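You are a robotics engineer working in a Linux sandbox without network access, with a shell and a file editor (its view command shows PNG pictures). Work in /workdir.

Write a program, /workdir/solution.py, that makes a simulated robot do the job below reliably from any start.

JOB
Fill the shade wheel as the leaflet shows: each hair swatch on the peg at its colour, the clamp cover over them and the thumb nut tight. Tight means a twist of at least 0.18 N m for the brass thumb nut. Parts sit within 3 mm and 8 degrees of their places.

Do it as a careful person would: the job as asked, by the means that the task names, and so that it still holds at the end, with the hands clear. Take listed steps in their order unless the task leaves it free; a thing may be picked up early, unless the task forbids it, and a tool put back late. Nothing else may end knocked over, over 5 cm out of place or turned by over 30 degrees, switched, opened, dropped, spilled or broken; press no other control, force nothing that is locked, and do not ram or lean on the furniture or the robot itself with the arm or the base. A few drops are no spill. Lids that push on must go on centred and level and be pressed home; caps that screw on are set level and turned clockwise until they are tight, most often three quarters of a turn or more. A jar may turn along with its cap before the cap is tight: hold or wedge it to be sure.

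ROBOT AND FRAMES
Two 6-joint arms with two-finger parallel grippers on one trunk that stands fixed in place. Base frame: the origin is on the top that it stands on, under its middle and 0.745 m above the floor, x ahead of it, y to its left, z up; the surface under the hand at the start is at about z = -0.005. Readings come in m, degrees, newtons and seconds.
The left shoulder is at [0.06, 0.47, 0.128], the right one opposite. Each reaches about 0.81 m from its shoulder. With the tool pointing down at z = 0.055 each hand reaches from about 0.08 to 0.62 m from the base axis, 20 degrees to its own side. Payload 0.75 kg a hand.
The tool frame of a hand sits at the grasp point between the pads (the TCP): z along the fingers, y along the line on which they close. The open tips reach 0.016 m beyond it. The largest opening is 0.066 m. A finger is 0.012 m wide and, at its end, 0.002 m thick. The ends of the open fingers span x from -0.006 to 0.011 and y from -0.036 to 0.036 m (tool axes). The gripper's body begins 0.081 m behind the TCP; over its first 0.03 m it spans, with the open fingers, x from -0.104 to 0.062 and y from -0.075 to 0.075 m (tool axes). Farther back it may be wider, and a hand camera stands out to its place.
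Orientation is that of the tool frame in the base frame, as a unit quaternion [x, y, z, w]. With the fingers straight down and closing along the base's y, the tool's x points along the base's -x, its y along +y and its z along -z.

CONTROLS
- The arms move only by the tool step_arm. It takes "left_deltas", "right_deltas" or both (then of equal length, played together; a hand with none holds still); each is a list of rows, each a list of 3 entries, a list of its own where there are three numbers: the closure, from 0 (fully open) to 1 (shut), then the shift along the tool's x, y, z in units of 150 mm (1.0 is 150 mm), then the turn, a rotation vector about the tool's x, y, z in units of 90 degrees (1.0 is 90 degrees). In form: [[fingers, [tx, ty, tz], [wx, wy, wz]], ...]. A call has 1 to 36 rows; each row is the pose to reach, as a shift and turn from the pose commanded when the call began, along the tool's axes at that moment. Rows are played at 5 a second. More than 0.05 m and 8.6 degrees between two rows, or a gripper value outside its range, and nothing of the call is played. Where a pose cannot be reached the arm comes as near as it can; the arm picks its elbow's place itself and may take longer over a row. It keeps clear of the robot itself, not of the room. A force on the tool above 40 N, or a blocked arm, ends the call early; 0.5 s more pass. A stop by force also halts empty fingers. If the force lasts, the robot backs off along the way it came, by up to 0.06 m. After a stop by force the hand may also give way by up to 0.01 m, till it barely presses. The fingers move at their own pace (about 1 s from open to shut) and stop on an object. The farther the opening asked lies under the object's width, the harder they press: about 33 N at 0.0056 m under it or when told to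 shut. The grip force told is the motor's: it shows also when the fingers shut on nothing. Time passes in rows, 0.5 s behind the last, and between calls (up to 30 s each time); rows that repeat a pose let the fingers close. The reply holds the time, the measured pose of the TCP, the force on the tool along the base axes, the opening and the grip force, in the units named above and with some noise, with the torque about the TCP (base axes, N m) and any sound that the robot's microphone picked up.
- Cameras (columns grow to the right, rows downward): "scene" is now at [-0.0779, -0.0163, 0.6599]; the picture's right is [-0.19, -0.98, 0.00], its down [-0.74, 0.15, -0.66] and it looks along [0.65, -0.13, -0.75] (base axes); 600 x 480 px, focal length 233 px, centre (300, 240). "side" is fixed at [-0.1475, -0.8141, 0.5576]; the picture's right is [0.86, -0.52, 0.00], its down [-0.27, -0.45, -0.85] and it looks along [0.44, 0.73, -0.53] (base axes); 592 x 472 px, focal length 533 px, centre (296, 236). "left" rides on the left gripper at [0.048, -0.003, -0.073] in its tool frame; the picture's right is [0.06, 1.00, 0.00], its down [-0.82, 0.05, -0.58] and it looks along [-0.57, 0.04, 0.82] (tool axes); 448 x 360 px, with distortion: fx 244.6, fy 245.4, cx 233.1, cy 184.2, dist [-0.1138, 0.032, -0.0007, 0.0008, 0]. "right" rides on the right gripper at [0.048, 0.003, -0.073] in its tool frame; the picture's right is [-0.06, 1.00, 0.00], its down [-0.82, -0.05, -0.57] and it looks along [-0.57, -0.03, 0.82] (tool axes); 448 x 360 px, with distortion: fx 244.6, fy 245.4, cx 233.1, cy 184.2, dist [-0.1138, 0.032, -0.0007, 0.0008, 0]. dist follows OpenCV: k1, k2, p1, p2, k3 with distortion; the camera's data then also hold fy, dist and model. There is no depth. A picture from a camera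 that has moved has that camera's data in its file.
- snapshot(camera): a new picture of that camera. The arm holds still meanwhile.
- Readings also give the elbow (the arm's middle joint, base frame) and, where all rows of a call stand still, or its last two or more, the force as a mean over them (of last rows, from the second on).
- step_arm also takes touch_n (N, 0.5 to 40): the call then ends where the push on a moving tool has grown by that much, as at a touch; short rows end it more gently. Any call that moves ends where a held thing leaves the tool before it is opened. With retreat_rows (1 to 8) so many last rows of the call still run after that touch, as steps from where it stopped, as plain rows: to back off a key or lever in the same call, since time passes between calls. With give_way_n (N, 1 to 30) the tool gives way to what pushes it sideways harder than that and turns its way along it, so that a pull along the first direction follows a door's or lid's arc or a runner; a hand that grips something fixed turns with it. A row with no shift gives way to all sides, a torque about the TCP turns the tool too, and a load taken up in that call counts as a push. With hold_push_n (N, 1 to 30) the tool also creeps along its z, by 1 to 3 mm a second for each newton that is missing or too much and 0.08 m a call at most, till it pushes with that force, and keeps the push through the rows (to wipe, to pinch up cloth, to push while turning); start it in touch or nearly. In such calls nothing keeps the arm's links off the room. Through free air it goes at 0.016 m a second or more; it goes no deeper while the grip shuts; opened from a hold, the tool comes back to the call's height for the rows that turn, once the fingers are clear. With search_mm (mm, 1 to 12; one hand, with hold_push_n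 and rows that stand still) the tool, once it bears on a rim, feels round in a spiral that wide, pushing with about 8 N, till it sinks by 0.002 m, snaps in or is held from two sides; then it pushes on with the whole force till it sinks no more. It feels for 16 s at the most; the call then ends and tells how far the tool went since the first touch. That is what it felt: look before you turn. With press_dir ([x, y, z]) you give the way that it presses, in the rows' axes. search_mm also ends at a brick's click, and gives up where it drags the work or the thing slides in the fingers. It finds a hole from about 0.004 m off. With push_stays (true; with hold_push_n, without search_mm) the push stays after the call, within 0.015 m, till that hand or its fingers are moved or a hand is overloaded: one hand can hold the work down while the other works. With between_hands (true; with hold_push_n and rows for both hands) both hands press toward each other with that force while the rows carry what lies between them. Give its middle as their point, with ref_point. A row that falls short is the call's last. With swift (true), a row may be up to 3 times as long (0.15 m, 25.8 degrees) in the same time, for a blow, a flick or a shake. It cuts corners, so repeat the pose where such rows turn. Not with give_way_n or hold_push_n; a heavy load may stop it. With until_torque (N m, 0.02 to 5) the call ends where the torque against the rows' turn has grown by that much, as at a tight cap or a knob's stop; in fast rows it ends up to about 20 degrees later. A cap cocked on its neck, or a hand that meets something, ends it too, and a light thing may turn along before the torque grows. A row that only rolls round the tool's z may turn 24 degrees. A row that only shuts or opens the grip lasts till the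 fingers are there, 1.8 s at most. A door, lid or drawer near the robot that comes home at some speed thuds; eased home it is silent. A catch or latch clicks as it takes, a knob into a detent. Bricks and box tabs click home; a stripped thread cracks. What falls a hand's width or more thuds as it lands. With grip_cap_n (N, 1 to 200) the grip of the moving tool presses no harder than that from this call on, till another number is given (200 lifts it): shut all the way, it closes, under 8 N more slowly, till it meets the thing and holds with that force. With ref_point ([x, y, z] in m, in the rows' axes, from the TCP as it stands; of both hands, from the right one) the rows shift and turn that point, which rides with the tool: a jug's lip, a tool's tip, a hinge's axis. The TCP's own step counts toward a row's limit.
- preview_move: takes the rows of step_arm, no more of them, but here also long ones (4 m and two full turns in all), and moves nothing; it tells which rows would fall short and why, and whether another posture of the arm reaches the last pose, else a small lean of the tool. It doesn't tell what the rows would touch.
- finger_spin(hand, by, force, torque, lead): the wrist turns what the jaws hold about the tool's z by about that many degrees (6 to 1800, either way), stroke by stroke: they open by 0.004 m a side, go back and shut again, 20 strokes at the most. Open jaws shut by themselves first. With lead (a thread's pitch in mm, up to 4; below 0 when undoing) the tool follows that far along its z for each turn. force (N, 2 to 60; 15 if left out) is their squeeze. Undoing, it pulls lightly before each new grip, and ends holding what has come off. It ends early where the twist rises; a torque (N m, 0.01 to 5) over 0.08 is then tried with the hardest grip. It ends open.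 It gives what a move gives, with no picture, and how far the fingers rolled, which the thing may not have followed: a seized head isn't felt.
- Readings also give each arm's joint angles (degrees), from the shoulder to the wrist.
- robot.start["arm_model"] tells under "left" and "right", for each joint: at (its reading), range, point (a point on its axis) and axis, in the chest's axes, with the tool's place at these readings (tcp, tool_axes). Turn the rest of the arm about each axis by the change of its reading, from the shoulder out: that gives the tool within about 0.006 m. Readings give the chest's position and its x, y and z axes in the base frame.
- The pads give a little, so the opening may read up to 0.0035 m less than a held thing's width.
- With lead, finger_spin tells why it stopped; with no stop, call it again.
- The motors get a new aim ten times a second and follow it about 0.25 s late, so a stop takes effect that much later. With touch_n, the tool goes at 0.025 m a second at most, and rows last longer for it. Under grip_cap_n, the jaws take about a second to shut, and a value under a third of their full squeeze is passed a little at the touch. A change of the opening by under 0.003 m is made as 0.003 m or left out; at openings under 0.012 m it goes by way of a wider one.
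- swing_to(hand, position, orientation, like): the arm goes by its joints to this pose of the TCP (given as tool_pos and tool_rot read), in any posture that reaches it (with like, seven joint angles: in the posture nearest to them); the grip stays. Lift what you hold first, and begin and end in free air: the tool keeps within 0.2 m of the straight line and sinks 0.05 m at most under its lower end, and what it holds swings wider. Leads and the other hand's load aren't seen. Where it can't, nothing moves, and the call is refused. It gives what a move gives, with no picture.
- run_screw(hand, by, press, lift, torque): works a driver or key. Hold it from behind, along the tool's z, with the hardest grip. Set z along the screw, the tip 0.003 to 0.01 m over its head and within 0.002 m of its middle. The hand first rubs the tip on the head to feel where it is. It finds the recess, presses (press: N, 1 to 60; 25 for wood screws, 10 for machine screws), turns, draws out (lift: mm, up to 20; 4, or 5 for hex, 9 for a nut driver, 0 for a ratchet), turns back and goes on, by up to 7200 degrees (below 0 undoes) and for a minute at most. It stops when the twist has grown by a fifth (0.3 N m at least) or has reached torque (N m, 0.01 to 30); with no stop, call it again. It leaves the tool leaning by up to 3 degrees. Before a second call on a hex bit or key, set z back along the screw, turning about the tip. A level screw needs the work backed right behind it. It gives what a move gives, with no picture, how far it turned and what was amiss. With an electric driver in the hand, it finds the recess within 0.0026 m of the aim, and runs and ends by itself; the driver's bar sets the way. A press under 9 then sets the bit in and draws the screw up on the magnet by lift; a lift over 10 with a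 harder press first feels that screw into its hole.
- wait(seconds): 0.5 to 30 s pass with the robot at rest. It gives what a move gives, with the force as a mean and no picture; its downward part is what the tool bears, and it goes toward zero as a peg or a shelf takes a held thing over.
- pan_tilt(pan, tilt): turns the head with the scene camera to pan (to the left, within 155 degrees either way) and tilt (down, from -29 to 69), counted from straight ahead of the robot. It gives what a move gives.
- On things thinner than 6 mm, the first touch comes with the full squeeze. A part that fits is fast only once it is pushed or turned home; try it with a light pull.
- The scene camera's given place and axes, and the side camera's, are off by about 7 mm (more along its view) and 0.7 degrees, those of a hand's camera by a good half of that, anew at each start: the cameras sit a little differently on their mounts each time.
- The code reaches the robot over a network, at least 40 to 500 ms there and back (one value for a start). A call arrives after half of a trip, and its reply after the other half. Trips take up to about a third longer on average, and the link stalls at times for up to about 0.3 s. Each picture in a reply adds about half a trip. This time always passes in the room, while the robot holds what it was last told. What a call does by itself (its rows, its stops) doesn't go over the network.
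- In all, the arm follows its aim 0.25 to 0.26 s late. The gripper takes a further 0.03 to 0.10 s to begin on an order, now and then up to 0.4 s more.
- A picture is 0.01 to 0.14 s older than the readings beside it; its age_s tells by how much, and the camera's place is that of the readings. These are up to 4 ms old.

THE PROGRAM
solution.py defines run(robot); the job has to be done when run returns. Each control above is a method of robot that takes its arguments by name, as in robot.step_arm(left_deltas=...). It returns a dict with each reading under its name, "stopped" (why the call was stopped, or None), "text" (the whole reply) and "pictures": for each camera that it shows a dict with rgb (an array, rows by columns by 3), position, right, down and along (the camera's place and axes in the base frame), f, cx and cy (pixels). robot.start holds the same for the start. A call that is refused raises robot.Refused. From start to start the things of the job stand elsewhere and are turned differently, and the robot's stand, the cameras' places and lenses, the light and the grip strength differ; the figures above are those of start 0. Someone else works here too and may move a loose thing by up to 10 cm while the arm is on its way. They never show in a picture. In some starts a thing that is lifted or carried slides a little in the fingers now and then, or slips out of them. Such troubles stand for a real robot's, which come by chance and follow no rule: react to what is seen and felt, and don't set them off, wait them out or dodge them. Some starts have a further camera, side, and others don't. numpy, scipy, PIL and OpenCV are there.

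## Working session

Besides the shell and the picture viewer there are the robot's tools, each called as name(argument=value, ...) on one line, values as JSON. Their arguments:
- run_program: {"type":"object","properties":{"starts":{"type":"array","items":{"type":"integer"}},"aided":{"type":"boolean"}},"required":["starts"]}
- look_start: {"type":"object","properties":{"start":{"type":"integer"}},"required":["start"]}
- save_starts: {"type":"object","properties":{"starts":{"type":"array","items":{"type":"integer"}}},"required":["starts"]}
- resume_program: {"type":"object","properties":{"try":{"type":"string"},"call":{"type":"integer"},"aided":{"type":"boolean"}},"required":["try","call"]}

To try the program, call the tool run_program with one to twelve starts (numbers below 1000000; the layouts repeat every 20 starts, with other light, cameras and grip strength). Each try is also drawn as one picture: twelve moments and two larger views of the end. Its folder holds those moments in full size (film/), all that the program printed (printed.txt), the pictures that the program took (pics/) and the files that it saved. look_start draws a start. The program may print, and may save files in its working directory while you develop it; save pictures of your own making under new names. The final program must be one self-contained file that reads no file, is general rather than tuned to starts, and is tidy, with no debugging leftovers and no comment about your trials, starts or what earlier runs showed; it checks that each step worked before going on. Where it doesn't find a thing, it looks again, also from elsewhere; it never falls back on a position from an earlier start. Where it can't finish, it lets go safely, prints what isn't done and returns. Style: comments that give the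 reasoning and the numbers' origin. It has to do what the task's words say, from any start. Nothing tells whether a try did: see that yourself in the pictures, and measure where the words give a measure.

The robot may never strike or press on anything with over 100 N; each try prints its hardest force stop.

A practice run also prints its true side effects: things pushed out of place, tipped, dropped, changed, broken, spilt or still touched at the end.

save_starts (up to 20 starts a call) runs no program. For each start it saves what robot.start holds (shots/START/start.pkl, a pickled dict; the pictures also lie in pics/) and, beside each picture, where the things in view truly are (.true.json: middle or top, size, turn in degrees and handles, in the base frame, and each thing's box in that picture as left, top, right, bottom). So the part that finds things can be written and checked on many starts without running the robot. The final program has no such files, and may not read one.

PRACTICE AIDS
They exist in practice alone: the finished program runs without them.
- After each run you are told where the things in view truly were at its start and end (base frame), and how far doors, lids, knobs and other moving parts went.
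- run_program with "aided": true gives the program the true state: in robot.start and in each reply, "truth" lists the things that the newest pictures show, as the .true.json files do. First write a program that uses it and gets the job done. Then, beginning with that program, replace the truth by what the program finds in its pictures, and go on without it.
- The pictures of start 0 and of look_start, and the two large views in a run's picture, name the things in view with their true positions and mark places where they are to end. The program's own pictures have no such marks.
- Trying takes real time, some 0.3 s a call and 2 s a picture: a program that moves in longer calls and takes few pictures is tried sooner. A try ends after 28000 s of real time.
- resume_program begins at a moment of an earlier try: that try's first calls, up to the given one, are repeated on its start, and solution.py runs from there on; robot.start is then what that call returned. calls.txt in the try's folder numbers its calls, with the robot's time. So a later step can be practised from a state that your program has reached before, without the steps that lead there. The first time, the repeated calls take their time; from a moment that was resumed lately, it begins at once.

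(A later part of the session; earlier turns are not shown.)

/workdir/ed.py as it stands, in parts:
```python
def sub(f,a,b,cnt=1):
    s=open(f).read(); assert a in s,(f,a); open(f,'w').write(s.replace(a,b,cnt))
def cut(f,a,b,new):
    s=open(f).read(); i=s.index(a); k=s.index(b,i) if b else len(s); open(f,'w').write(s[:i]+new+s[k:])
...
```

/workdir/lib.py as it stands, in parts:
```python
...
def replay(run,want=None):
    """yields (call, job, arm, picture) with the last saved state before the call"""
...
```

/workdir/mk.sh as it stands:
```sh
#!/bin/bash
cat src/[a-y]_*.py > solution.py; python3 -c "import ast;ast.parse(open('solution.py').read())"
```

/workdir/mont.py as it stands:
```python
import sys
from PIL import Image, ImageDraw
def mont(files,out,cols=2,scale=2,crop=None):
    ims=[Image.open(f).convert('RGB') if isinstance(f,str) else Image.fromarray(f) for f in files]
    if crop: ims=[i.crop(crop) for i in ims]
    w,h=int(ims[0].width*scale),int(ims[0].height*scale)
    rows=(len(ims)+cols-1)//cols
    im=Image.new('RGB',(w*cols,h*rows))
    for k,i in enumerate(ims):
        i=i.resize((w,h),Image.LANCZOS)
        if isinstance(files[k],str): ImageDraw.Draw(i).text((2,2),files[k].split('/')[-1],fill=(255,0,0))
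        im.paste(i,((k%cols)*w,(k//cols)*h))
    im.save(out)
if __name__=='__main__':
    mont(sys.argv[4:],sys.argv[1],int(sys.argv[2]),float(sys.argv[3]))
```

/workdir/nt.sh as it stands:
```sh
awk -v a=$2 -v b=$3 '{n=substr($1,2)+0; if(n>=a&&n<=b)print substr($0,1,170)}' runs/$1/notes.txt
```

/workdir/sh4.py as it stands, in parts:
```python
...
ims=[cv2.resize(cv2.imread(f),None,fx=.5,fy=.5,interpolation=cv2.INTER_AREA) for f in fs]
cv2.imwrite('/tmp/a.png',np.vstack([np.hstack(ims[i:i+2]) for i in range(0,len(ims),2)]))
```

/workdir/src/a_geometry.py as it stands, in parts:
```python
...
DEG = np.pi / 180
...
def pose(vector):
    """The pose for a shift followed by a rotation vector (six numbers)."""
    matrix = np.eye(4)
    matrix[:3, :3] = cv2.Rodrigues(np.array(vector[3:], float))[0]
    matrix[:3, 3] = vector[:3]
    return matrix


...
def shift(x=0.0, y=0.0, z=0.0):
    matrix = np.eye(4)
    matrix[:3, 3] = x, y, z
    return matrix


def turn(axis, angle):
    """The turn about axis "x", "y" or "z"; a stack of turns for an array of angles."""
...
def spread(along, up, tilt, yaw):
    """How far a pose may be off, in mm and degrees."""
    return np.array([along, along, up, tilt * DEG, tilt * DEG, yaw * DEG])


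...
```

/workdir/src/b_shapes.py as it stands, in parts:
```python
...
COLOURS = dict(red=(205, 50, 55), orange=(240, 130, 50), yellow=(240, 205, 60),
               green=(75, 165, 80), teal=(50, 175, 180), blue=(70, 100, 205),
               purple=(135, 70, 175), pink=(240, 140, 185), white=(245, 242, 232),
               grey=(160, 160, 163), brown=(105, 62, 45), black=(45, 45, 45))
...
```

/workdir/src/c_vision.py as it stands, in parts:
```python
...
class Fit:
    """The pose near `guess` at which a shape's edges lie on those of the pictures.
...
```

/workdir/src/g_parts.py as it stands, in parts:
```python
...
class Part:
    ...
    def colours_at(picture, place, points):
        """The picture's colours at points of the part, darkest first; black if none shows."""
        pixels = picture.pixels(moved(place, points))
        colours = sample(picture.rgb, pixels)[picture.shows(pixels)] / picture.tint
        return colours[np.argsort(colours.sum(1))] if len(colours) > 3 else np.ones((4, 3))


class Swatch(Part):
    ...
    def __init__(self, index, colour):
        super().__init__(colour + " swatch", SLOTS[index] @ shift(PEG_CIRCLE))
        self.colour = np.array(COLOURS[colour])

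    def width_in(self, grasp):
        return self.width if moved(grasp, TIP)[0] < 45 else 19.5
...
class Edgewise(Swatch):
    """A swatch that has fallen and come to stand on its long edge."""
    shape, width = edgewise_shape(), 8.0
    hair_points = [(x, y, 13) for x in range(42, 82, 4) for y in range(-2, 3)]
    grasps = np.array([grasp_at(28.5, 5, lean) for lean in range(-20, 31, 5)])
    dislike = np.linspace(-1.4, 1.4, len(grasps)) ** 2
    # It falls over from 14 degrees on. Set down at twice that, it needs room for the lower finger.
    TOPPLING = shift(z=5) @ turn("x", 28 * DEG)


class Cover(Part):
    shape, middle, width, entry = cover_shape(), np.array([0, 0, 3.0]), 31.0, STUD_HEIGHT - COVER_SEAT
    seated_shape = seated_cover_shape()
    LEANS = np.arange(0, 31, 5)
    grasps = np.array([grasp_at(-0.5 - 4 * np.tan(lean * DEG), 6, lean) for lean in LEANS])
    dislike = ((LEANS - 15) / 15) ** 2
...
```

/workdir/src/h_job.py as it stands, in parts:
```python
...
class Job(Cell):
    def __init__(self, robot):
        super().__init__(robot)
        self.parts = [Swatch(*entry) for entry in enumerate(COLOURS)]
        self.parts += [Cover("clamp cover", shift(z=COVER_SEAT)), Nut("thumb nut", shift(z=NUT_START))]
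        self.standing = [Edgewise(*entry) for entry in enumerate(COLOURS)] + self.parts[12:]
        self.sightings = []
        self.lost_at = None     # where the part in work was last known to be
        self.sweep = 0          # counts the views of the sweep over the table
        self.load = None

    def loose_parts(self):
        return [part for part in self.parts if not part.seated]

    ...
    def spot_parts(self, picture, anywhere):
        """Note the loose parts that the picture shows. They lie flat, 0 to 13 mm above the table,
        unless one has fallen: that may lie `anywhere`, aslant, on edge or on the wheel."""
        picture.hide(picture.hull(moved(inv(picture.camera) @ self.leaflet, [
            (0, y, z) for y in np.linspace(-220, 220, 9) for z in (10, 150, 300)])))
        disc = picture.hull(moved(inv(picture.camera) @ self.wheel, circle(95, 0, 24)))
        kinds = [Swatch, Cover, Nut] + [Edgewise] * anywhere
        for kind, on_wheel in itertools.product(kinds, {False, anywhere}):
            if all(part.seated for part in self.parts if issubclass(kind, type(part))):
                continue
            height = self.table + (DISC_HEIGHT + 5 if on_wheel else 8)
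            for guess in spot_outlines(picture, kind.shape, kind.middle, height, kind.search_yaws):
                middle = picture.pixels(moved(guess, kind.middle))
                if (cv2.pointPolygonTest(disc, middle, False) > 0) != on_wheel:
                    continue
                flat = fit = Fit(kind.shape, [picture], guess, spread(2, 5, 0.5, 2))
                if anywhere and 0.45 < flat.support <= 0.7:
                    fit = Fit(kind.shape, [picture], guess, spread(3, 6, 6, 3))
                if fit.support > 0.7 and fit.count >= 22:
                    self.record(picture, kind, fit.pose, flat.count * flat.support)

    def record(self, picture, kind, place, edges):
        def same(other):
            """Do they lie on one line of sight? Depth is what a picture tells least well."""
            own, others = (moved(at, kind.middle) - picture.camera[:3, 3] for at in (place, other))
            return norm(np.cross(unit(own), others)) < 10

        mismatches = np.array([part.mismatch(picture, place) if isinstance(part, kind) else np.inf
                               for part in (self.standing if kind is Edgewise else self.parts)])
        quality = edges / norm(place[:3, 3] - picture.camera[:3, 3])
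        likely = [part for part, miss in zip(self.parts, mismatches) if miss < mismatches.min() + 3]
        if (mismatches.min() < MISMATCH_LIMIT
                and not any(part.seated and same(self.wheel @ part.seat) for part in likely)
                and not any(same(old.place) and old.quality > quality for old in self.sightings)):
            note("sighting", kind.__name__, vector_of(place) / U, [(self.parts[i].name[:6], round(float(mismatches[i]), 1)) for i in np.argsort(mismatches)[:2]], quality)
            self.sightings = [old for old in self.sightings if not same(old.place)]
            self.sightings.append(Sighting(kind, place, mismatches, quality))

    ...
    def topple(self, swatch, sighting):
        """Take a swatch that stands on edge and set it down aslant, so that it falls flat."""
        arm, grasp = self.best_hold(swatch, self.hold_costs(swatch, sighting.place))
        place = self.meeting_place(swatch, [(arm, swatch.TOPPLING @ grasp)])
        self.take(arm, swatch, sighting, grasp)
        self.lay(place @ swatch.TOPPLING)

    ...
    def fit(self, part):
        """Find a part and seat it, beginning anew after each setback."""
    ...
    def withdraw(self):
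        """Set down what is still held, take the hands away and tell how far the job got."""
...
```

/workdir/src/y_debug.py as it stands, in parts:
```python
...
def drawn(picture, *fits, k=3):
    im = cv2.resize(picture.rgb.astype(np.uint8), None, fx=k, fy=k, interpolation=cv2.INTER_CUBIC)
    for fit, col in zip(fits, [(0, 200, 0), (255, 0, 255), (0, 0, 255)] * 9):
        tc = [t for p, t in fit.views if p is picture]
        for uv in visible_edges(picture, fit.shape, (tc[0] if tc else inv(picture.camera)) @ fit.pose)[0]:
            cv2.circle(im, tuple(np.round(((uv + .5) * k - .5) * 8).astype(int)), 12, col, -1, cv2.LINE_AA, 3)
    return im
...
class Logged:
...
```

```bash
cd /workdir && sed -n 331,530p src/h_job.py; cat src/y_debug.py; cat ew.py; cat x_drop.py; cat ed.py
```

```text
        self.take(arm, swatch, sighting, grasp)
        self.lay(place @ swatch.TOPPLING)

    def observe(self, seat):
        """Measure the held part and the wheel in one picture; gives the seat's pose."""
        picture = self.load.look()
        return self.see_wheel(picture, self.load.part, self.load.place()) @ seat

    def thread(self):
        """Bring the held part over its pin and onto it; gives the seat's pose."""
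        load, arm, part = self.load, self.load.arm, self.load.part
        goal = None
        for _ in range(7):
            try:
                if goal is None:
                    seat = part.seat @ self.best_turn(arm, part, self.wheel @ part.seat, inv(load.held))
                    self.hover(arm, self.wheel @ seat @ inv(load.held), STUD_HEIGHT + 10 - seat[2, 3])
                goal = self.observe(seat)
                if norm((goal - load.place())[:2, 3]) > 15:     # the wheel has been moved
                    goal = None
                    continue
                arm.slide(shift(z=part.entry + 8) @ goal @ inv(load.held))
                goal = self.observe(seat)
                miss = self.approach(arm, load.held[:3, 3], goal[:3, 3] + (part.entry + 2.5) * Z, 0.6, 5)
                if norm(miss[:2]) < 1.2:
                    miss = self.approach(arm, load.held[:3, 3], goal[:3, 3] + (part.entry - 3.5) * Z, 1.0, 2)
                    goal = self.observe(seat)
                    off = (inv(goal) @ load.place())[:3, 3]
                    note("THREAD", vector_of(inv(goal) @ load.place()) / U)
                    if norm(off[:2]) < 1.7 and off[2] < part.entry - 1.5:
                        return goal
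                arm.slide(shift(z=10) @ arm.tool())
            except WheelLost:
                self.find_wheel(arm)
                goal = None
        raise Setback("it doesn't go onto its pin")

    def put(self):
        """Set the held part into its seat and let go."""
        load, goal = self.load, self.thread()
        self.approach(load.arm, load.held[:3, 3], goal[:3, 3] + 0.5 * Z, 1.0, 1)
        self.release()
        self.confirm([load.part])
        if not load.part.seated:
            raise Setback("it didn't come to lie in its place")
        self.lost_at = None

    def recover(self):
        """Free the hands after a setback; a part that is still held goes back where it came from."""
        if self.load:
            self.lost_at = self.load.arm.tool()[:3, 3]
            with suppress(Setback):
                self.load.arm.grip(0)
                if self.load.gripped():
                    self.lay(self.load.origin)
            self.load = None
        for arm in self.arms:
            with suppress(Setback):
                if arm.closure == 1:
                    arm.grip(min(arm.opening() + 16, FULL_OPENING))
                self.rise(arm)

    def fit(self, part):
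        """Find a part and seat it, beginning anew after each setback."""
        for attempt in range(8):
            try:
                sighting = self.find(part)
                if sighting.kind is Edgewise:
                    self.topple(self.standing[self.parts.index(part)], sighting)
                    continue
                arm, grasp, meeting = self.plan(part, sighting.place, 4 if attempt < 2 else 1)
                try:
                    self.take(arm, part, sighting, grasp)
                except Stopped:
                    part.shun(grasp)
                    raise
                if meeting is None:
                    return self.put()
                self.lay(meeting)
            except Setback as setback:
                print(f"{part.name}: {setback}")
                note("SETBACK", part.name, setback)
                self.recover()
        raise Setback(f"the {part.name} couldn't be fitted")

    # Tightening.

    def grip_nut(self, arm, nut):
        """Roll the open fingers back for a full stroke, centre them on the nut and shut them."""
        if arm.closure:
            arm.grip(FULL_OPENING)
        for _ in range(4):
            if norm((arm.tool() - self.wheel)[:2, 3]) > 5:
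                upright = self.best_turn(arm, nut, self.wheel, NUT_HOLD) @ NUT_HOLD
                self.hover(arm, self.wheel @ upright, 20)
            target = moved(self.see_wheel(arm.look(), nut, self.wheel @ nut.seat), NUT_HOLD[:3, 3])
            if norm((target - arm.tool()[:3, 3])[:2]) > 5:
                continue
            arm.roll(-ROLL_END - arm.joints()[5])
            # Off the stud's axis, the turning hand would drag the wheel about; height matters less.
            miss = target - arm.tool()[:3, 3]
            if norm(miss * (1, 1, 0.5)) > 1.1:
                arm.slide(shift(*miss) @ levelled(arm.tool() @ DOWN) @ DOWN)
                miss = self.approach(arm, np.zeros(3), target, 0.8, 3)
            if norm(miss * (1, 1, 0.6)) < 1.8:
                return arm.grip(0)
        raise Setback("the fingers didn't get round it")

    def stroke(self, arm, nut):
        """Turn the nut as far as the wrist goes or until it is tight, in ever smaller steps."""
        while arm.holds(nut.width):
            start = arm.joints()[5]
            if nut.tight() or start > ROLL_END - 4 * DEG:
                return
            # Once it bears, the twist grows by about 0.005 N m a degree.
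            step = 4 * DEG if max(nut.twists[-2:]) > 0.15 else max(nut.free - 120 * DEG, 18 * DEG)
            try:
                arm.roll(min(step, ROLL_END - start), **dict(until_torque=0.15) if step > 20 * DEG else {})
            except Stopped as stop:
                note("STOP roll", stop)
                nut.free = 0.0
                arm.grip(0)
            nut.free -= arm.joints()[5] - start
            nut.twists.append(arm.twist())
        raise Setback("it isn't between the fingers")

    def tighten(self):
        """Screw the nut down with the arm whose shoulder is nearer."""
        nut = self.parts[-1]
        nut.seat = shift(z=NUT_SEAT)
        for _ in range(14):     # it takes seven strokes
            arm = min(self.arms, key=lambda arm: norm(self.wheel[:3, 3] - arm.shoulder)
                      + 10 * (arm is not self.nearest_arm()))
            try:
                self.grip_nut(arm, nut)
                self.stroke(arm, nut)
                arm.grip(FULL_OPENING)
            except Setback as setback:
                print(f"{nut.name}: {setback}")
                note("SETBACK", nut.name, setback)
                self.recover()
                self.find_wheel(arm)
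            if nut.tight():
                note("twists", nut.free / DEG, np.array(nut.twists))
                self.rise(arm)
                return self.confirm([nut])

    # The whole job.

    def assemble(self):
        self.calibrate()
        save_state(self)
        *swatches, cover, nut = self.parts
        for _ in range(3):      # all are looked at once more before the cover hides their pegs
            for swatch in swatches:
                if not swatch.seated:
                    self.fit(swatch)
                    save_state(self)
            self.look_at(self.nearest_arm(), self.wheel[:3, 3], 230)
            self.confirm(swatches)
            if all(swatch.seated for swatch in swatches):
                break
        else:
            raise Setback("the swatches don't stay on their pegs")
        self.fit(cover)
        save_state(self)
        self.fit(nut)
        save_state(self)
        self.tighten()

    def withdraw(self):
        """Set down what is still held, take the hands away and tell how far the job got."""
        if self.leaflet is not None:
            self.recover()
            for arm in self.arms:
                with suppress(Setback):
                    self.park(arm)
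        undone = [f"the {part.name} isn't in its place" for part in self.loose_parts()]
        undone += [] if self.parts[-1].tight() else ["the thumb nut isn't tight"]
        print("Not done: " + "; ".join(undone) if undone else "Done: the wheel is filled and clamped tight.")


def run(robot):
    robot = Logged(robot)
    job = Job(robot)
    try:
        job.assemble()
    except Setback as setback:
        print(f"Giving up: {setback}")
    finally:
        job.withdraw()
# ---- development hooks
import pickle, os, time
U = np.array([1, 1, 1, DEG, DEG, DEG])
np.set_printoptions(precision=2, suppress=True, linewidth=200, floatmode='fixed')
DBG = dict(n=0, t=0, k=0, out='.', draw=1)
def note(*a):
    s = ' '.join('%.2f' % x if isinstance(x, (float, np.floating)) else str(x) for x in a)
    with open(DBG['out'] + '/notes.txt', 'a') as f: f.write('[%d %.0fs] %s\n' % (DBG['n'], DBG['t'], s))
def drawn(picture, *fits, k=3):
    im = cv2.resize(picture.rgb.astype(np.uint8), None, fx=k, fy=k, interpolation=cv2.INTER_CUBIC)
    for fit, col in zip(fits, [(0, 200, 0), (255, 0, 255), (0, 0, 255)] * 9):
        tc = [t for p, t in fit.views if p is picture]
        for uv in visible_edges(picture, fit.shape, (tc[0] if tc else inv(picture.camera)) @ fit.pose)[0]:
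            cv2.circle(im, tuple(np.round(((uv + .5) * k - .5) * 8).astype(int)), 12, col, -1, cv2.LINE_AA, 3)
    return im
def show(name, picture, *fits):
    if DBG.get('draw'):
        os.makedirs(DBG['out'] + '/dbg', exist_ok=True)
        cv2.imwrite(DBG['out'] + '/dbg/%04d_%s.jpg' % (DBG['n'], name), drawn(picture, *fits)[..., ::-1])
class Logged:
    def __init__(s, robot):
        s.r = robot; s.start = robot.start; s.Refused = robot.Refused; s.f = open('log.pkl', 'wb'); s.truth = {}
        pickle.dump(('start', {}, dict(robot.start)), s.f); s.t(robot.start)
    def t(s, r):
        for t in r.get('truth') or []: s.truth[t['name']] = t
    def __getattr__(s, name):
        def call(**k):
            try: r = getattr(s.r, name)(**k)
            except s.Refused as e:
                pickle.dump((name, k, str(e)), s.f); note('REFUSED', name, e); raise
            DBG['n'] += 1; DBG['t'] = r.get('time_s', DBG['t']); s.t(r)
            pickle.dump((name, k, dict(r)), s.f); s.f.flush()
            return r
        return call
def save_state(j):
    L = j.load
    pickle.dump(dict(arms=[{k: v for k, v in a.__dict__.items() if k not in ('robot', 'reading')} | dict(reading={k: v for k, v in dict(a.reading).items() if k != 'pictures'}) for a in j.arms], seated=[p.seated for p in j.parts], sight=[s.__dict__ | dict(kind=None) for s in j.sightings],
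        load=L and (j.arms.index(L.arm), j.parts.index(L.part), L.held, L.origin), n=DBG['n'],
        rest={k: v for k, v in j.__dict__.items() if k not in ('robot', 'arms', 'parts', 'standing', 'sightings', 'load')}), open(DBG['out'] + '/state%d.pkl' % DBG['n'], 'wb'))
def load_state(j, f):
    d = pickle.loads(f) if isinstance(f, bytes) else pickle.load(open(f, 'rb')); j.__dict__.update(d['rest']); DBG['n'] = d['n']
    for a, s in zip(j.arms, d['arms']): a.__dict__.update(s)
    for p, s in zip(j.parts, d['seated']): p.seated = s
    j.sightings = [Sighting(**s | dict(kind=None)) for s in d['sight']]; L = d['load']
    j.load = L and Load(j.arms[L[0]], j.parts[L[1]], L[2], L[3])
DBG['hook'] = lambda j: None
from lib import *
import sys
run=sys.argv[1];N=open(run+'/notes.txt').read()
import re
skip=set(int(x) for x in re.findall(r'\[(\d+) \d+s\] (?:held|wheel|sight )',N))
for i,j,a,p in replay(run,set(range(int(sys.argv[2]),int(sys.argv[3])))-skip):
    if p.camera[2,3]<200: continue
    j.sightings=[];t=time.time();j.spot_parts(p,True)
    print(i,'%.1fs'%(time.time()-t),[(s.kind.__name__[0],j.parts[s.mismatches.argmin()].name[:4],round(s.mismatches.min()),round(100*s.quality)) for s in j.sightings])

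_take = Job.take; _dropped = set(); _rng = np.random.default_rng(1)
def take(self, arm, part, sighting, grasp):
    _take(self, arm, part, sighting, grasp)
    if part.name not in _dropped:
        _dropped.add(part.name)
        if MODE == 0:
            arm.slide(shift(z=-_rng.uniform(20, 70)) @ arm.tool())
        else:
            q0 = arm.inverse(arm.tool()); q1 = arm.inverse(arm.raised(self.wheel @ part.seat @ grasp, self.table + 145))
            with suppress(Setback): self.travel(arm, arm.forward(q0 + _rng.uniform(0.2, 1) * (q1 - q0)))
        note("DROP", part.name, vector_of(self.load.place()) / U)
        arm.grip(arm.opening() + 12); arm.grip(0); arm.aim = None
        raise Stopped("dropped")
Job.take = take
def sub(f,a,b,cnt=1):
    s=open(f).read(); assert a in s,(f,a); open(f,'w').write(s.replace(a,b,cnt))
def cut(f,a,b,new):
    s=open(f).read(); i=s.index(a); k=s.index(b,i) if b else len(s); open(f,'w').write(s[:i]+new+s[k:])
A,B,C,D,E,F,G,H=['src/'+n+'.py' for n in 'a_geometry b_shapes c_vision d_find e_arm f_cell g_parts h_job'.split()]
```

```bash
cd /workdir && cat lib.py && cat > ew2.py <<'E'
from lib import *
import sys,re
run=sys.argv[1];N=open(run+'/notes.txt').read()
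skip=set(int(x) for x in re.findall(r'\[(\d+) \d+s\] (?:held|wheel|sight )',N))
ims=[]
for i,j,a,p in replay(run,set(range(int(sys.argv[2]),int(sys.argv[3])))-skip):
    if p.camera[2,3]<200: continue
    j.sightings=[];j.spot_parts(p,True)
    fs=[Fit(s.kind.shape,[p],s.place,spread(1,1,.3,.5)) for s in j.sightings if s.kind is Edgewise]
    print(i,[(j.parts[s.mismatches.argmin()].name[:4],round(s.mismatches.min())) for s in j.sightings if s.kind is Edgewise],[(round(f.support,2),f.count,round(f.pose[2,3]-j.table)) for f in fs])
    if fs: ims.append(drawn(p,*fs,k=2))
    if len(ims)==4: break
cv2.imwrite('/tmp/a.png',np.vstack([np.hstack(ims[:2]),np.hstack(ims[2:4])])[...,::-1])
E
./mk.sh; python3 ew2.py runs/027_start37 224 300
```

```text
import glob
for f in sorted(glob.glob('/workdir/src/[a-y]_*.py')): exec(compile(open(f).read(),f,'exec'))
from mont import mont
def readlog(d):
    o=[]
    with open(d+'/log.pkl','rb') as f:
        while True:
            try:o.append(pickle.load(f))
            except EOFError:return o
def unp(d):
    p=Picture.__new__(Picture);p.__dict__.update(d);p.rgb=p.rgb.astype(np.float32);return p
def crop(p,fits,c,half=110,k=3):
    im=drawn(p,*fits,k=k);uv=np.clip(c,half,np.array([448,360])-half).astype(int)
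    return im[(uv[1]-half)*k:(uv[1]+half)*k,(uv[0]-half)*k:(uv[0]+half)*k]
class R: pass
def states(run): return sorted(glob.glob(run+'/state*.pkl'),key=lambda s:int(s.split('state')[-1][:-4]))
def replay(run,want=None):
    """yields (call, job, arm, picture) with the last saved state before the call"""
    L=readlog(run);r=R();r.start=L[0][2];r.Refused=KeyError
    res=r.start['time_s']>1
    if res: r.start=pickle.load(open('shots/0/start.pkl','rb'))
    j=Job(r);sts=states(run);load_state(j,sts[0]);n0=int(open(run+'/calls.txt').read().split('\n')[-2].split()[0])-len(L)+1 if res else 0;last=L[0][2];DBG['out']='/tmp'
    for i,(n,k,rep) in enumerate(L,n0):
        if run+'/state%d.pkl'%(i-1) in sts: load_state(j,run+'/state%d.pkl'%(i-1))
        if isinstance(rep,str): continue
        if n!='snapshot': last=rep;continue
        if k['camera'] not in('left','right') or (want and i not in want): continue
        a=j.arms[k['camera']=='right'];a.reading=last;r.snapshot=lambda camera:rep
        yield i,j,a,a.look()
DBG['draw']=0
234 [('gree', 1), ('whit', 3), ('whit', 4)] [(0.76, 35, 8), (0.76, 28, 8), (0.76, 28, 10)]
236 [('whit', 6), ('whit', 6), ('whit', 5)] [(0.81, 30, 5), (0.81, 30, 10), (0.72, 23, 10)]
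238 [('gree', 1), ('whit', 3), ('whit', 13), ('whit', 3), ('whit', 5)] [(0.7, 26, 7), (0.84, 31, 6), (0.86, 32, 1), (0.84, 31, 10), (0.75, 24, 5)]
240 [('whit', 1), ('whit', 1)] [(0.74, 34, 15), (0.69, 27, 13)]
```

View /tmp/a.png

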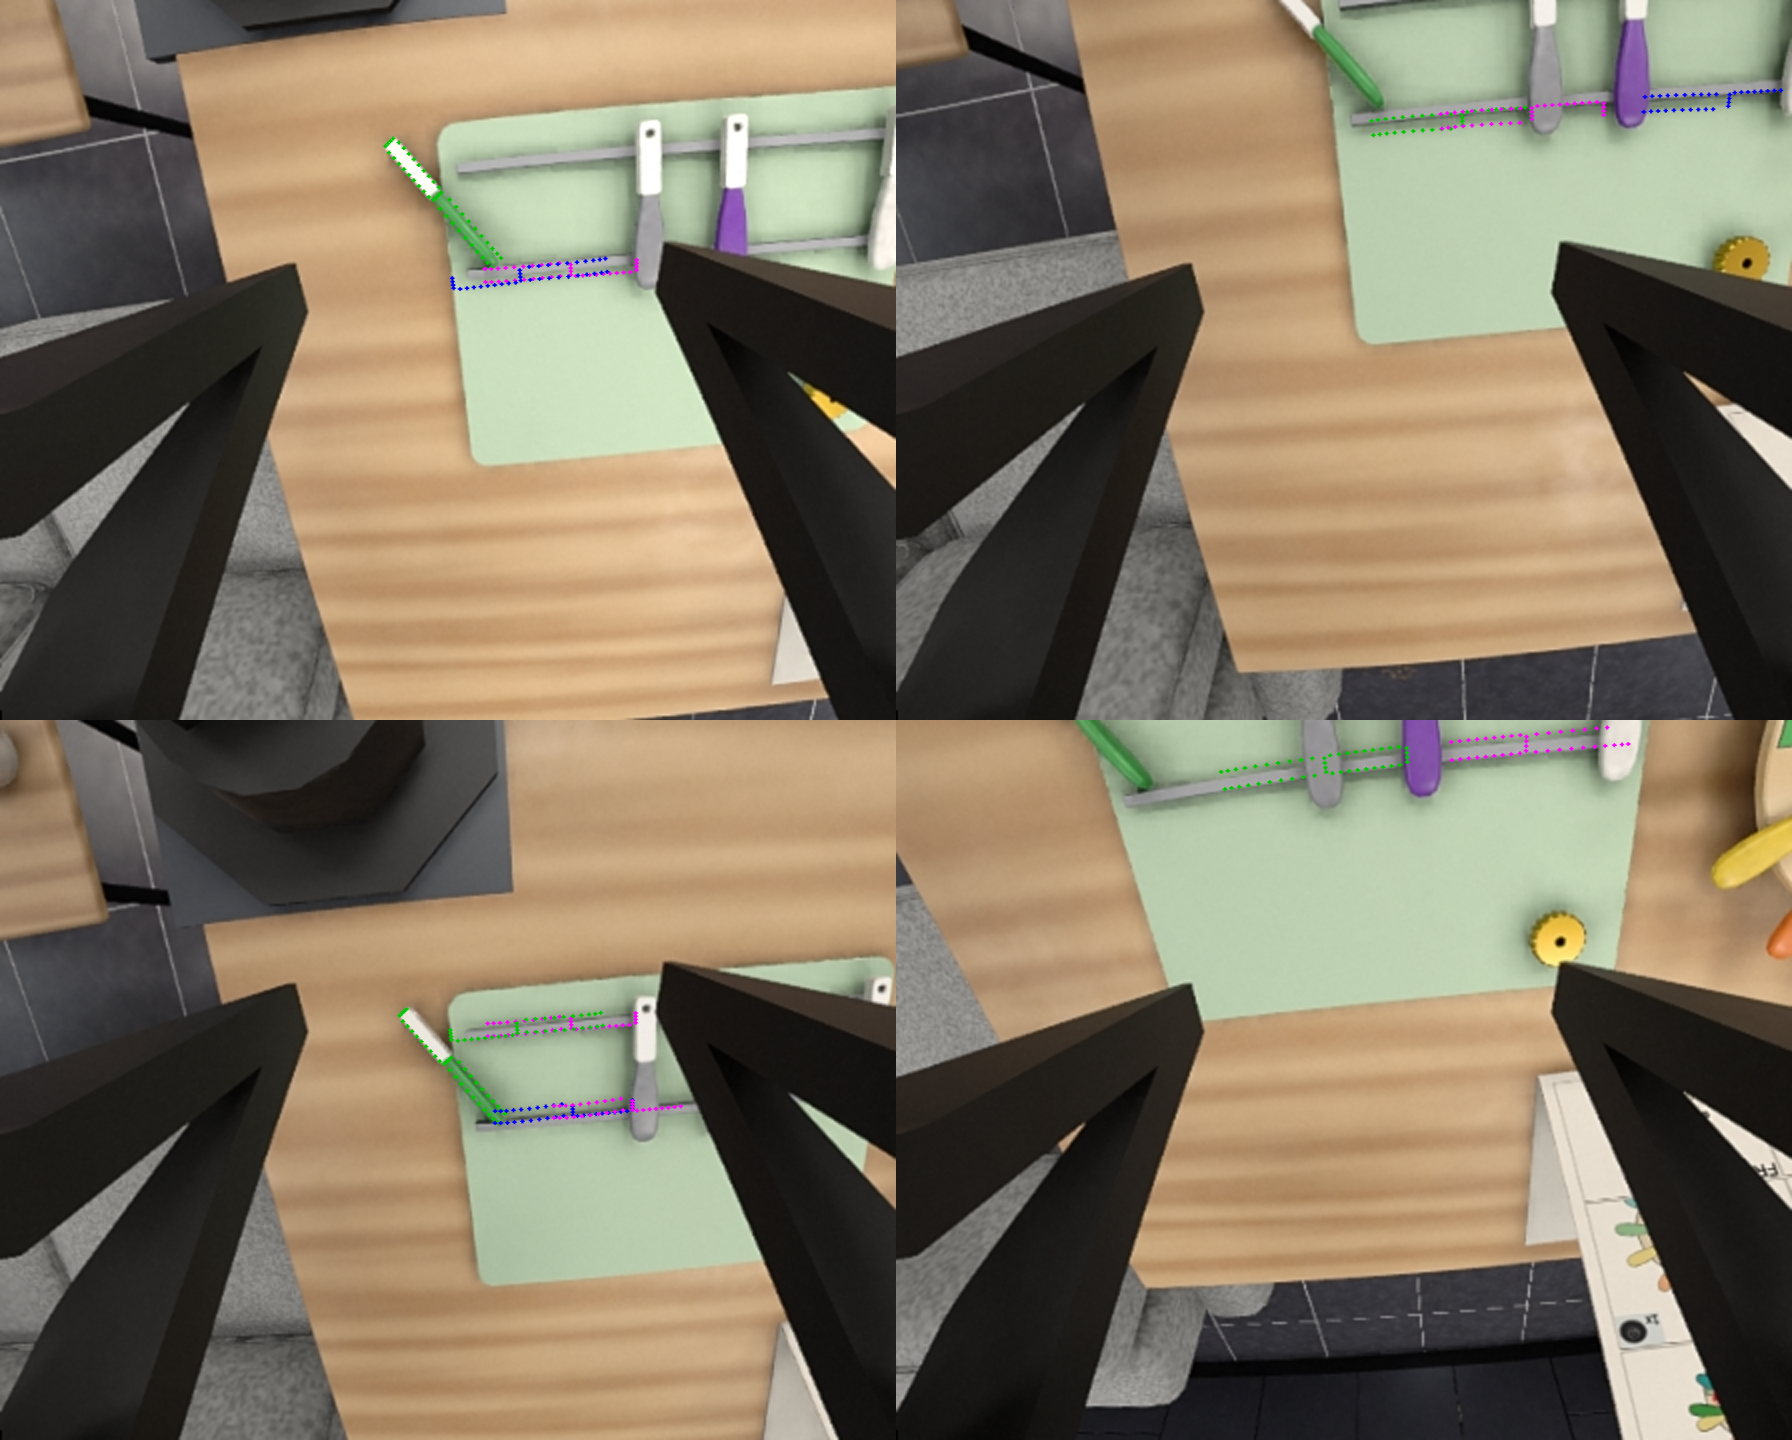

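```bash
cd /workdir && python3 - <<'E'
from ed import *
sub(G,'''    TOPPLING = shift(z=5) @ turn("x", 28 * DEG)
''','''    TOPPLING = shift(z=5) @ turn("x", 28 * DEG)

    def mismatch(self, picture, place):
        """The boards' rails are just as narrow, but darker than what lies beside them."""
        tab, *flanks = (np.median(self.colours_at(picture, place, [(x, y, 12) for x in range(0, 30, 3)]).min(1))
                        for y in (0, -14, 14))
        return super().mismatch(picture, place) if tab > 1.1 * max(flanks) else np.inf
''')
sub(G,'''        self.colour = np.array(COLOURS[colour])
''','''        self.colour = np.array(COLOURS[colour])
        self.edgewise = self if isinstance(self, Edgewise) else Edgewise(index, colour)
''')
sub(H,'''        self.standing = [Edgewise(*entry) for entry in enumerate(COLOURS)] + self.parts[12:]
''','')
sub(H,'[Edgewise] * anywhere','[Edgewise] * (self.lost_at is not None)')
sub(H,'''        mismatches = np.array([part.mismatch(picture, place) if isinstance(part, kind) else np.inf
                               for part in (self.standing if kind is Edgewise else self.parts)])
''','''        fallen = self.loose_parts()[0] if kind is Edgewise else None    # the part in work
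        forms = [part.edgewise if part is fallen else part for part in self.parts]
        mismatches = np.array([form.mismatch(picture, place) if type(form) is kind else np.inf
                               for form in forms])
''')
sub(H,'self.topple(self.standing[self.parts.index(part)], sighting)','self.topple(part.edgewise, sighting)')
E
sed -i 's/j.sightings=\[\];t=time.time();/j.sightings=[];j.lost_at=np.zeros(3);t=time.time();/' ew.py; python3 ew.py runs/027_start37 224 300; ls *.py *.sh; ls runs/027_start37; ./nt.sh 027_start37 222 236
```

```text
234 1.9s [('S', 'purp', 0, 14), ('S', 'grey', 1, 12), ('E', 'gree', 1, 8)]
236 1.4s [('N', 'thum', 0, 6)]
238 1.9s [('S', 'grey', 1, 5), ('E', 'gree', 1, 5)]
240 1.1s [('N', 'thum', 0, 9)]
245 1.5s [('C', 'clam', 0, 21)]
248 1.8s [('S', 'purp', 0, 13), ('S', 'grey', 0, 13), ('S', 'whit', 0, 11)]
251 1.9s [('S', 'blac', 2, 19), ('S', 'blue', 1, 15), ('S', 'teal', 2, 14), ('S', 'brow', 1, 14), ('S', 'pink', 4, 16), ('C', 'clam', 0, 20)]
254 1.8s [('S', 'whit', 0, 14), ('S', 'grey', 0, 9), ('S', 'purp', 0, 19), ('N', 'thum', 0, 11)]
257 1.9s [('S', 'blue', 1, 17), ('S', 'blac', 2, 17), ('S', 'brow', 1, 13), ('S', 'pink', 2, 12), ('C', 'clam', 0, 18)]
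260 1.5s [('S', 'purp', 2, 6), ('S', 'grey', 0, 5), ('E', 'gree', 1, 5)]
263 1.5s [('C', 'clam', 0, 18)]
266 1.1s [('N', 'thum', 0, 7)]
269 1.2s [('C', 'clam', 0, 19)]
272 2.0s [('S', 'purp', 0, 16), ('S', 'whit', 0, 18), ('S', 'grey', 1, 14), ('S', 'gree', 7, 4), ('N', 'thum', 0, 10)]
280 1.8s [('S', 'purp', 0, 15), ('S', 'grey', 0, 9), ('E', 'gree', 0, 9)]
282 1.5s [('S', 'purp', 2, 3), ('S', 'gree', 11, 6)]
290 1.9s [('S', 'purp', 1, 15), ('S', 'grey', 0, 8), ('E', 'gree', 0, 8)]
292 1.4s [('S', 'purp', 2, 3), ('S', 'gree', 14, 5)]
an1.py
an2.py
an3.py
an4.py
an5.py
an6.py
an7.py
col.py
col2.py
cov.py
cov2.py
cv.py
e1.py
e2.py
e3.py
e4.py
e5.py
ed.py
ew.py
ew2.py
exp1.py
exp2.py
exp3.py
exp4.py
explib.py
fr.py
fr2.py
fr3.py
fr4.py
fr5.py
fs.py
hs.py
hs2.py
hs3.py
hv.py
hv2.py
kin.py
lib.py
m1.py
m10.py
m11.py
m12.py
m13.py
m14.py
m15.py
m2.py
m3.py
m4.py
m5.py
m6.py
m7.py
m8.py
m9.py
mfit.py
mk.sh
mkres.sh
mont.py
moves.py
nt.sh
nutv.py
pb.py
pb2.py
pb3.py
pb4.py
pl.py
plot.py
rg.py
rw.py
sh4.py
solution.py
stats.py
summ.py
tl.py
turns.py
vis0.py
wm.py
x_drop.py
x_probe.py
calls.txt
dbg
film
film.png
log.pkl
notes.txt
pics
printed.txt
solution.py
state103.pkl
state153.pkl
state207.pkl
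state31.pkl
[224 295s] SETBACK green swatch dropped
```

```bash
cd /workdir && cat mkres.sh; sed -n 222,236p runs/027_start37/calls.txt | cut -c1-150
```

```text
#!/bin/bash
# mkres.sh STATEFILE EXPFILE : solution that begins from a saved state
cat src/[a-y]_*.py > solution.py
python3 - "$1" >> solution.py <<'PY'
import sys,pickle,base64,zlib,os
run=os.path.dirname(sys.argv[1]);s=pickle.load(open(run+'/log.pkl','rb'))[2]
if s['time_s']>1: s=pickle.load(open('shots/0/start.pkl','rb'))
s={k:v for k,v in s.items() if k not in('truth','text')};s['pictures']={h:dict(s['pictures'][h],rgb=s['pictures'][h]['rgb'][:4,:4].copy()) for h in('left','right')}
print('import base64,zlib\nSTATE,START=pickle.loads(zlib.decompress(base64.b64decode(%r)))'%base64.b64encode(zlib.compress(pickle.dumps((open(sys.argv[1],'rb').read(),s)))))
print('''def resumed(robot):
    class R: pass
    r=R(); r.start=START; j=Job(r); load_state(j,STATE); j.robot=robot
    for a in j.arms: a.robot=robot
    return j
''')
PY
cat $2 >> solution.py
222 292.9 s step_arm
223 293.8 s step_arm
224 295.2 s step_arm
225 296.1 s swing_to
226 297.1 s step_arm
227 298.0 s step_arm
228 298.9 s step_arm
229 300.1 s step_arm
230 301.8 s step_arm
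231 302.8 s step_arm
232 304.8 s step_arm
233 306.2 s swing_to
234 306.5 s snapshot
235 309.0 s swing_to
236 309.2 s snapshot
```

```bash
cd /workdir && grep DROP runs/027_start37/notes.txt | tail -1; cat > x_res.py <<'E'
def run(robot):
    robot = Logged(robot); j = resumed(robot)
    for a in j.arms: a.reading = robot.start; a.aim = None; a.closure = 0
    j.sightings = []
    j.lost_at = np.array(LOST)
    try: j.fit(j.parts[3])
    except Setback as s: print(s)
    j.withdraw()
E
echo "LOST = $(grep DROP runs/027_start37/notes.txt | tail -1 | sed 's/.*swatch \[ *//' | awk '{print "("$1","$2","$3")"}')" >> x_res.py; tail -1 x_res.py; ./mkres.sh runs/027_start37/state207.pkl x_res.py
```

```text
[220 291s] DROP green swatch [ 243.67 -385.36   61.11   -0.03    0.17    2.89]
LOST = (243.67,-385.36,61.11)
```

resume_program(try="027_start37", call=233)

```text
start 37: the program ran to its end; ended at 601 s after 192 calls; force stops 0; side effects: none; picture: runs/028_start37/film.png
truly, at the start (base frame, m): shade wheel stand middle [0.305, 0.016, 0.038], turned -88.0 degrees; red hair swatch middle [0.279, -0.187, 0.016], turned 1.0 degrees; orange hair swatch middle [0.282, -0.337, 0.016], turned 1.0 degrees; yellow hair swatch middle [0.255, 0.337, 0.016], turned -1.0 degrees; green hair swatch middle [0.284, -0.387, 0.016], turned 1.0 degrees; teal hair swatch middle [0.258, 0.487, 0.016], turned -1.0 degrees; blue hair swatch middle [0.253, 0.237, 0.016], turned -1.0 degrees; purple hair swatch middle [0.28, -0.237, 0.016], turned 1.0 degrees; pink hair swatch middle [0.256, 0.387, 0.016], turned -1.0 degrees; white hair swatch middle [0.277, -0.137, 0.016], turned 1.0 degrees; grey hair swatch middle [0.281, -0.287, 0.016], turned 1.0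 degrees; brown hair swatch middle [0.257, 0.437, 0.016], turned -1.0 degrees; black hair swatch middle [0.254, 0.287, 0.016], turned -1.0 degrees; clamp cover middle [0.387, 0.284, 0.013], turned 75.0 degrees; brass thumb nut middle [0.408, -0.157, 0.013], turned 12.0 degrees; green parts board middle [0.333, -0.26, 0.006], turned -89.0 degrees
truly, at the end (base frame, m): shade wheel stand middle [0.305, 0.016, 0.038], turned -88.0 degrees; red hair swatch middle [0.382, 0.019, 0.047], turned 2.0 degrees; orange hair swatch middle [0.373, -0.02, 0.047], turned -27.0 degrees; yellow hair swatch middle [0.346, -0.049, 0.047], turned -58.0 degrees; green hair swatch middle [0.19, 0.167, 0.008], turned 118.0 degrees; teal hair swatch middle [0.258, 0.487, 0.016], turned -1.0 degrees; blue hair swatch middle [0.253, 0.237, 0.016], turned -1.0 degrees; purple hair swatch middle [0.28, -0.237, 0.016], turned 1.0 degrees; pink hair swatch middle [0.256, 0.387, 0.016], turned -1.0 degrees; white hair swatch middle [0.277, -0.137, 0.016], turned 1.0 degrees; grey hair swatch middle [0.281, -0.287, 0.016], turned 1.0 degrees; brown hair swatch middle [0.257, 0.437, 0.016], turned -1.0 degrees; black hair swatch middle [0.254, 0.287, 0.016], turned -1.0 degrees; clamp cover middle [0.387, 0.284, 0.013], turned 75.0 degrees; brass thumb nut middle [0.408, -0.157, 0.013], turned 12.0 degrees; cream parts board middle [0.308, 0.361, 0.006], turned -91.0 degrees
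the green swatch couldn't be fitted
Not done: the green swatch isn't in its place; the teal swatch isn't in its place; the blue swatch isn't in its place; the purple swatch isn't in its place; the pink swatch isn't in its place; the white swatch isn't in its place; the grey swatch isn't in its place; the brown swatch isn't in its place; the black swatch isn't in its place; the clamp cover isn't in its place; the thumb nut isn't in its place; the thumb nut isn't tight
```

```bash
cd /workdir && grep -v "sighting Sw.*'\(purp\|grey\|whit\|blue\|blac\|pink\|brow\|teal\)" runs/028_start37/notes.txt | cut -c1-170 | head -70
```

```text
[209 307s] sighting Edgewise [ 240.98 -426.88    1.22    0.00   -0.04   39.12] [('green ', 0.5), ('red sw', inf)] 0.08
[209 307s]   grasp right 5
[211 311s] meeting [159.18 -75.22   0.61  -0.00  -0.00 -96.00] 0.43 391
[214 315s] relocate [-0.59 -0.22 -1.85  0.01  0.04 -0.60] 1.00 46 46 0.06 -0.63
[216 316s] relocate [ 0.09 -0.04  0.56 -0.00  0.02 -0.00] 1.00 92 81 3.88 -0.07
[217 318s]    at 5.35 [-0.86  0.71 -1.48] [ 4.00  0.10 10.90] 251.46
[218 319s]    at 5.35 [-0.86  0.71 -1.18] [-0.10 -2.70 11.30] 251.34
[221 321s] held [-0.22  0.23  0.01 -0.14 -0.33  0.83] 1.00 33 32 6.90
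[225 330s] held [-0.12  0.08  0.10 -0.05  1.11 -0.09] 0.94 31 29 6.90
[226 331s]    at 10.41 [ 0.27 -0.43  0.68] [-0.60  4.50  6.50] 363.03
[234 343s] sighting Nut [ 406.12 -149.97    5.23    0.00   -0.05   -0.00] [('thumb ', 0.0), ('red sw', inf)] 0.09
[234 343s] sighting Edgewise [161.51 -75.52   1.39  -0.06  -0.04 -99.36] [('green ', 0.5), ('red sw', inf)] 0.13
[234 343s]   grasp right 8
[236 348s] meeting [ 55.00 -55.00   0.61   0.00   0.00   0.00] 1.16 348
[239 354s] relocate [-0.23  0.46 -2.70  0.00  0.04 -0.10] 0.98 45 44 0.57 -1.31
[241 355s] relocate [-0.11 -0.12 -0.40 -0.00 -0.01  0.02] 0.91 84 84 7.72 -1.71
[242 357s]    at 5.02 [-0.16 -0.51  0.61] [-0.30  4.30  5.70] 313.68
[245 359s] held [-0.11  0.17  0.07 -0.07 -1.18 -0.19] 1.00 36 31 6.90
[249 367s] held [-0.06  0.11  0.06 -0.03 -0.97  0.09] 1.00 35 31 6.90
[250 369s]    at 10.41 [-0.70 -0.53  0.36] [1.10 3.30 5.80] 340.95
[258 379s] sighting Nut [ 398.28 -147.30   13.18    0.00   -0.03   -0.00] [('thumb ', 0.0), ('red sw', inf)] 0.09
[258 379s] sighting Edgewise [ 57.68 -54.40   4.04  -0.03  -0.00  -0.01] [('green ', 1.0), ('red sw', inf)] 0.10
[258 379s]   grasp right 8
[260 384s] meeting [ 160.00  -95.36    0.61   -0.00   -0.00 -120.00] 0.90 387
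[263 389s] relocate [-1.47 -0.06 -6.51  0.03 -0.01  0.24] 0.93 43 46 0.26 -2.47
[265 391s] relocate [ 0.05 -0.12  0.41 -0.00 -0.00 -0.05] 0.96 88 90 1.09 -2.06
[266 392s]    at 4.66 [0.26 0.56 0.48] [0.40 4.40 5.50] 435.87
[269 395s] held [ 0.03  0.12  0.01 -0.07 -0.25  0.75] 0.97 35 34 6.90
[273 404s] held [-0.12  0.13  0.15 -0.05  2.21 -0.26] 1.00 36 31 6.90
[274 405s]    at 10.41 [ 0.34 -0.60  0.61] [-2.30  4.10  6.10] 339.24
[282 417s] sighting Edgewise [ 159.10  -94.65    0.41   -0.05   -0.07 -117.90] [('green ', 0.3), ('red sw', inf)] 0.13
[282 417s]   grasp right 5
[284 421s] meeting [ 88.46 -41.27   0.61   0.00   0.00  24.00] 0.59 322
[287 427s] relocate [-0.39  0.50 -1.92 -0.03  0.07  0.19] 1.00 46 42 0.28 -1.51
[289 428s] relocate [-0.09 -0.07  0.07  0.00  0.03  0.03] 0.97 89 80 0.31 -1.44
[290 430s]    at 3.98 [ 0.35 -0.00  0.10] [0.30 4.00 6.20] 352.22
[293 433s] held [-0.17  0.12 -0.00 -0.06  1.23  0.14] 1.00 34 29 6.90
[297 441s] held [-0.04  0.13 -0.10 -0.07  0.12 -0.09] 1.00 33 34 6.90
[298 443s]    at 10.41 [ 0.05 -0.02  0.46] [1.90 3.80 5.90] 378.44
[306 453s] sighting Nut [ 406.77 -149.89    5.10    0.03    0.05    0.00] [('thumb ', 0.0), ('red sw', inf)] 0.10
[306 453s] sighting Nut [ 399.50 -147.81   14.14    0.04    0.10    0.00] [('thumb ', 0.0), ('red sw', inf)] 0.10
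[306 453s] sighting Edgewise [ 87.76 -39.14  -0.50   0.02  -0.12  25.27] [('green ', 5.2), ('red sw', inf)] 0.08
[306 453s]   grasp left 6
[308 457s] meeting [130.00  75.36   0.61   0.00   0.00 120.00] 0.51 391
[311 462s] relocate [-0.38 -1.35 -2.13  0.01  0.13 -2.10] 0.98 45 45 0.41 -2.63
[313 464s] relocate [-0.24 -0.01  0.65 -0.01  0.02 -0.01] 0.96 88 90 1.53 -1.98
[314 466s]    at 3.87 [-0.15 -0.21  0.11] [ 0.40 -2.50  7.10] 499.19
[317 468s] held [-0.09  0.02 -0.04  0.02  0.31 -0.33] 1.00 33 28 6.90
[321 475s] held [ 0.03  0.17 -0.08 -0.09 -0.23  0.02] 1.00 34 34 6.90
[322 477s]    at 10.41 [-0.10  0.37  0.89] [ 1.80 -2.10  6.30] 316.75
[330 487s] sighting Cover [373.33 286.77  10.73   0.30   0.01  -0.00] [('clamp ', 0.0), ('red sw', inf)] 0.09
[330 487s] sighting Edgewise [129.78  71.77   0.62   0.08  -0.01 117.54] [('green ', 0.9), ('red sw', inf)] 0.13
[330 487s]   grasp left 5
[332 492s] meeting [205.00 135.36   0.61   0.00   0.00 120.00] 0.68 363
[335 497s] relocate [-0.19  0.09 -2.65 -0.03  0.08  0.25] 1.00 46 43 0.51 -2.03
[337 499s] relocate [-0.10  0.15 -0.16 -0.00 -0.01  0.15] 0.93 86 77 0.52 -2.19
[338 501s]    at 3.24 [-0.28  0.02  0.41] [ 0.60 -2.10  7.20] 367.84
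[341 503s] held [-0.24 -0.15  0.03  0.08  0.55  0.27] 1.00 30 29 6.90
[345 514s] held [ 0.08  0.21 -0.47 -0.10 -0.59 -0.47] 1.00 29 33 6.90
[346 515s]    at 10.41 [0.33 0.17 0.27] [ 1.00 -3.00  7.40] 329.05
[354 525s] sighting Cover [375.01 287.58   9.82   0.04  -0.06   0.00] [('clamp ', 0.0), ('red sw', inf)] 0.14
[354 525s] sighting Edgewise [203.67 134.61   0.26   0.05  -0.03 118.57] [('green ', 0.7), ('red sw', inf)] 0.14
[354 525s]   grasp left 7
[356 530s] meeting [145.00  75.36   0.61   0.00   0.00 120.00] 0.61 370
[359 536s] relocate [-0.53 -0.23 -2.70  0.00  0.04 -0.17] 1.00 46 46 0.26 -2.44
[361 538s] relocate [ 0.05  0.09 -0.04  0.00 -0.01  0.05] 0.99 91 87 3.87 -2.49
[362 539s]    at 3.81 [-0.22 -0.07  0.14] [ 1.60 -1.60  8.10] 289.71
[365 542s] held [-0.27  0.08  0.17 -0.01  1.19  0.11] 1.00 32 31 6.90
[369 552s] held [ 0.07  0.19 -0.04 -0.11 -0.41 -0.03] 0.97 33 33 6.90
[370 554s]    at 10.41 [-0.14  0.73 -0.24] [ 2.70 -1.30  7.60] 309.05
```

```bash
cd /workdir && python3 - <<'E'
from ed import *
cut(G,'    # It falls over from 14','\n    def mismatch(self, picture, place):\n        """The boards','''    # The tab falls over from 34 degrees on; it is let go high enough for the lower finger to open.
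    TOPPLING = shift(z=7) @ turn("x", 40 * DEG)
''')
E
./mkres.sh runs/027_start37/state207.pkl x_res.py
```

```text
(no output)
```

resume_program(try="027_start37", call=233)

```text
start 37: the program ran to its end; ended at 418 s after 77 calls; force stops 0; side effects: none; picture: runs/029_start37/film.png
truly, at the start (base frame, m): shade wheel stand middle [0.305, 0.016, 0.038], turned -88.0 degrees; red hair swatch middle [0.279, -0.187, 0.016], turned 1.0 degrees; orange hair swatch middle [0.282, -0.337, 0.016], turned 1.0 degrees; yellow hair swatch middle [0.255, 0.337, 0.016], turned -1.0 degrees; green hair swatch middle [0.284, -0.387, 0.016], turned 1.0 degrees; teal hair swatch middle [0.258, 0.487, 0.016], turned -1.0 degrees; blue hair swatch middle [0.253, 0.237, 0.016], turned -1.0 degrees; purple hair swatch middle [0.28, -0.237, 0.016], turned 1.0 degrees; pink hair swatch middle [0.256, 0.387, 0.016], turned -1.0 degrees; white hair swatch middle [0.277, -0.137, 0.016], turned 1.0 degrees; grey hair swatch middle [0.281, -0.287, 0.016], turned 1.0 degrees; brown hair swatch middle [0.257, 0.437, 0.016], turned -1.0 degrees; black hair swatch middle [0.254, 0.287, 0.016], turned -1.0 degrees; clamp cover middle [0.387, 0.284, 0.013], turned 75.0 degrees; brass thumb nut middle [0.408, -0.157, 0.013], turned 12.0 degrees; green parts board middle [0.333, -0.26, 0.006], turned -89.0 degrees
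truly, at the end (base frame, m): shade wheel stand middle [0.305, 0.016, 0.038], turned -88.0 degrees; red hair swatch middle [0.382, 0.019, 0.047], turned 2.0 degrees; orange hair swatch middle [0.373, -0.02, 0.047], turned -27.0 degrees; yellow hair swatch middle [0.346, -0.049, 0.047], turned -58.0 degrees; green hair swatch middle [0.307, -0.061, 0.047], turned -88.0 degrees; teal hair swatch middle [0.258, 0.487, 0.016], turned -1.0 degrees; blue hair swatch middle [0.253, 0.237, 0.016], turned -1.0 degrees; purple hair swatch middle [0.28, -0.237, 0.016], turned 1.0 degrees; pink hair swatch middle [0.256, 0.387, 0.016], turned -1.0 degrees; white hair swatch middle [0.277, -0.137, 0.016], turned 1.0 degrees; grey hair swatch middle [0.281, -0.287, 0.016], turned 1.0 degrees; brown hair swatch middle [0.257, 0.437, 0.016], turned -1.0 degrees; black hair swatch middle [0.254, 0.287, 0.016], turned -1.0 degrees; clamp cover middle [0.387, 0.284, 0.013], turned 75.0 degrees; brass thumb nut middle [0.408, -0.157, 0.013], turned 12.0 degrees; cream parts board middle [0.308, 0.361, 0.006], turned -91.0 degrees
Not done: the teal swatch isn't in its place; the blue swatch isn't in its place; the purple swatch isn't in its place; the pink swatch isn't in its place; the white swatch isn't in its place; the grey swatch isn't in its place; the brown swatch isn't in its place; the black swatch isn't in its place; the clamp cover isn't in its place; the thumb nut isn't in its place; the thumb nut isn't tight
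```

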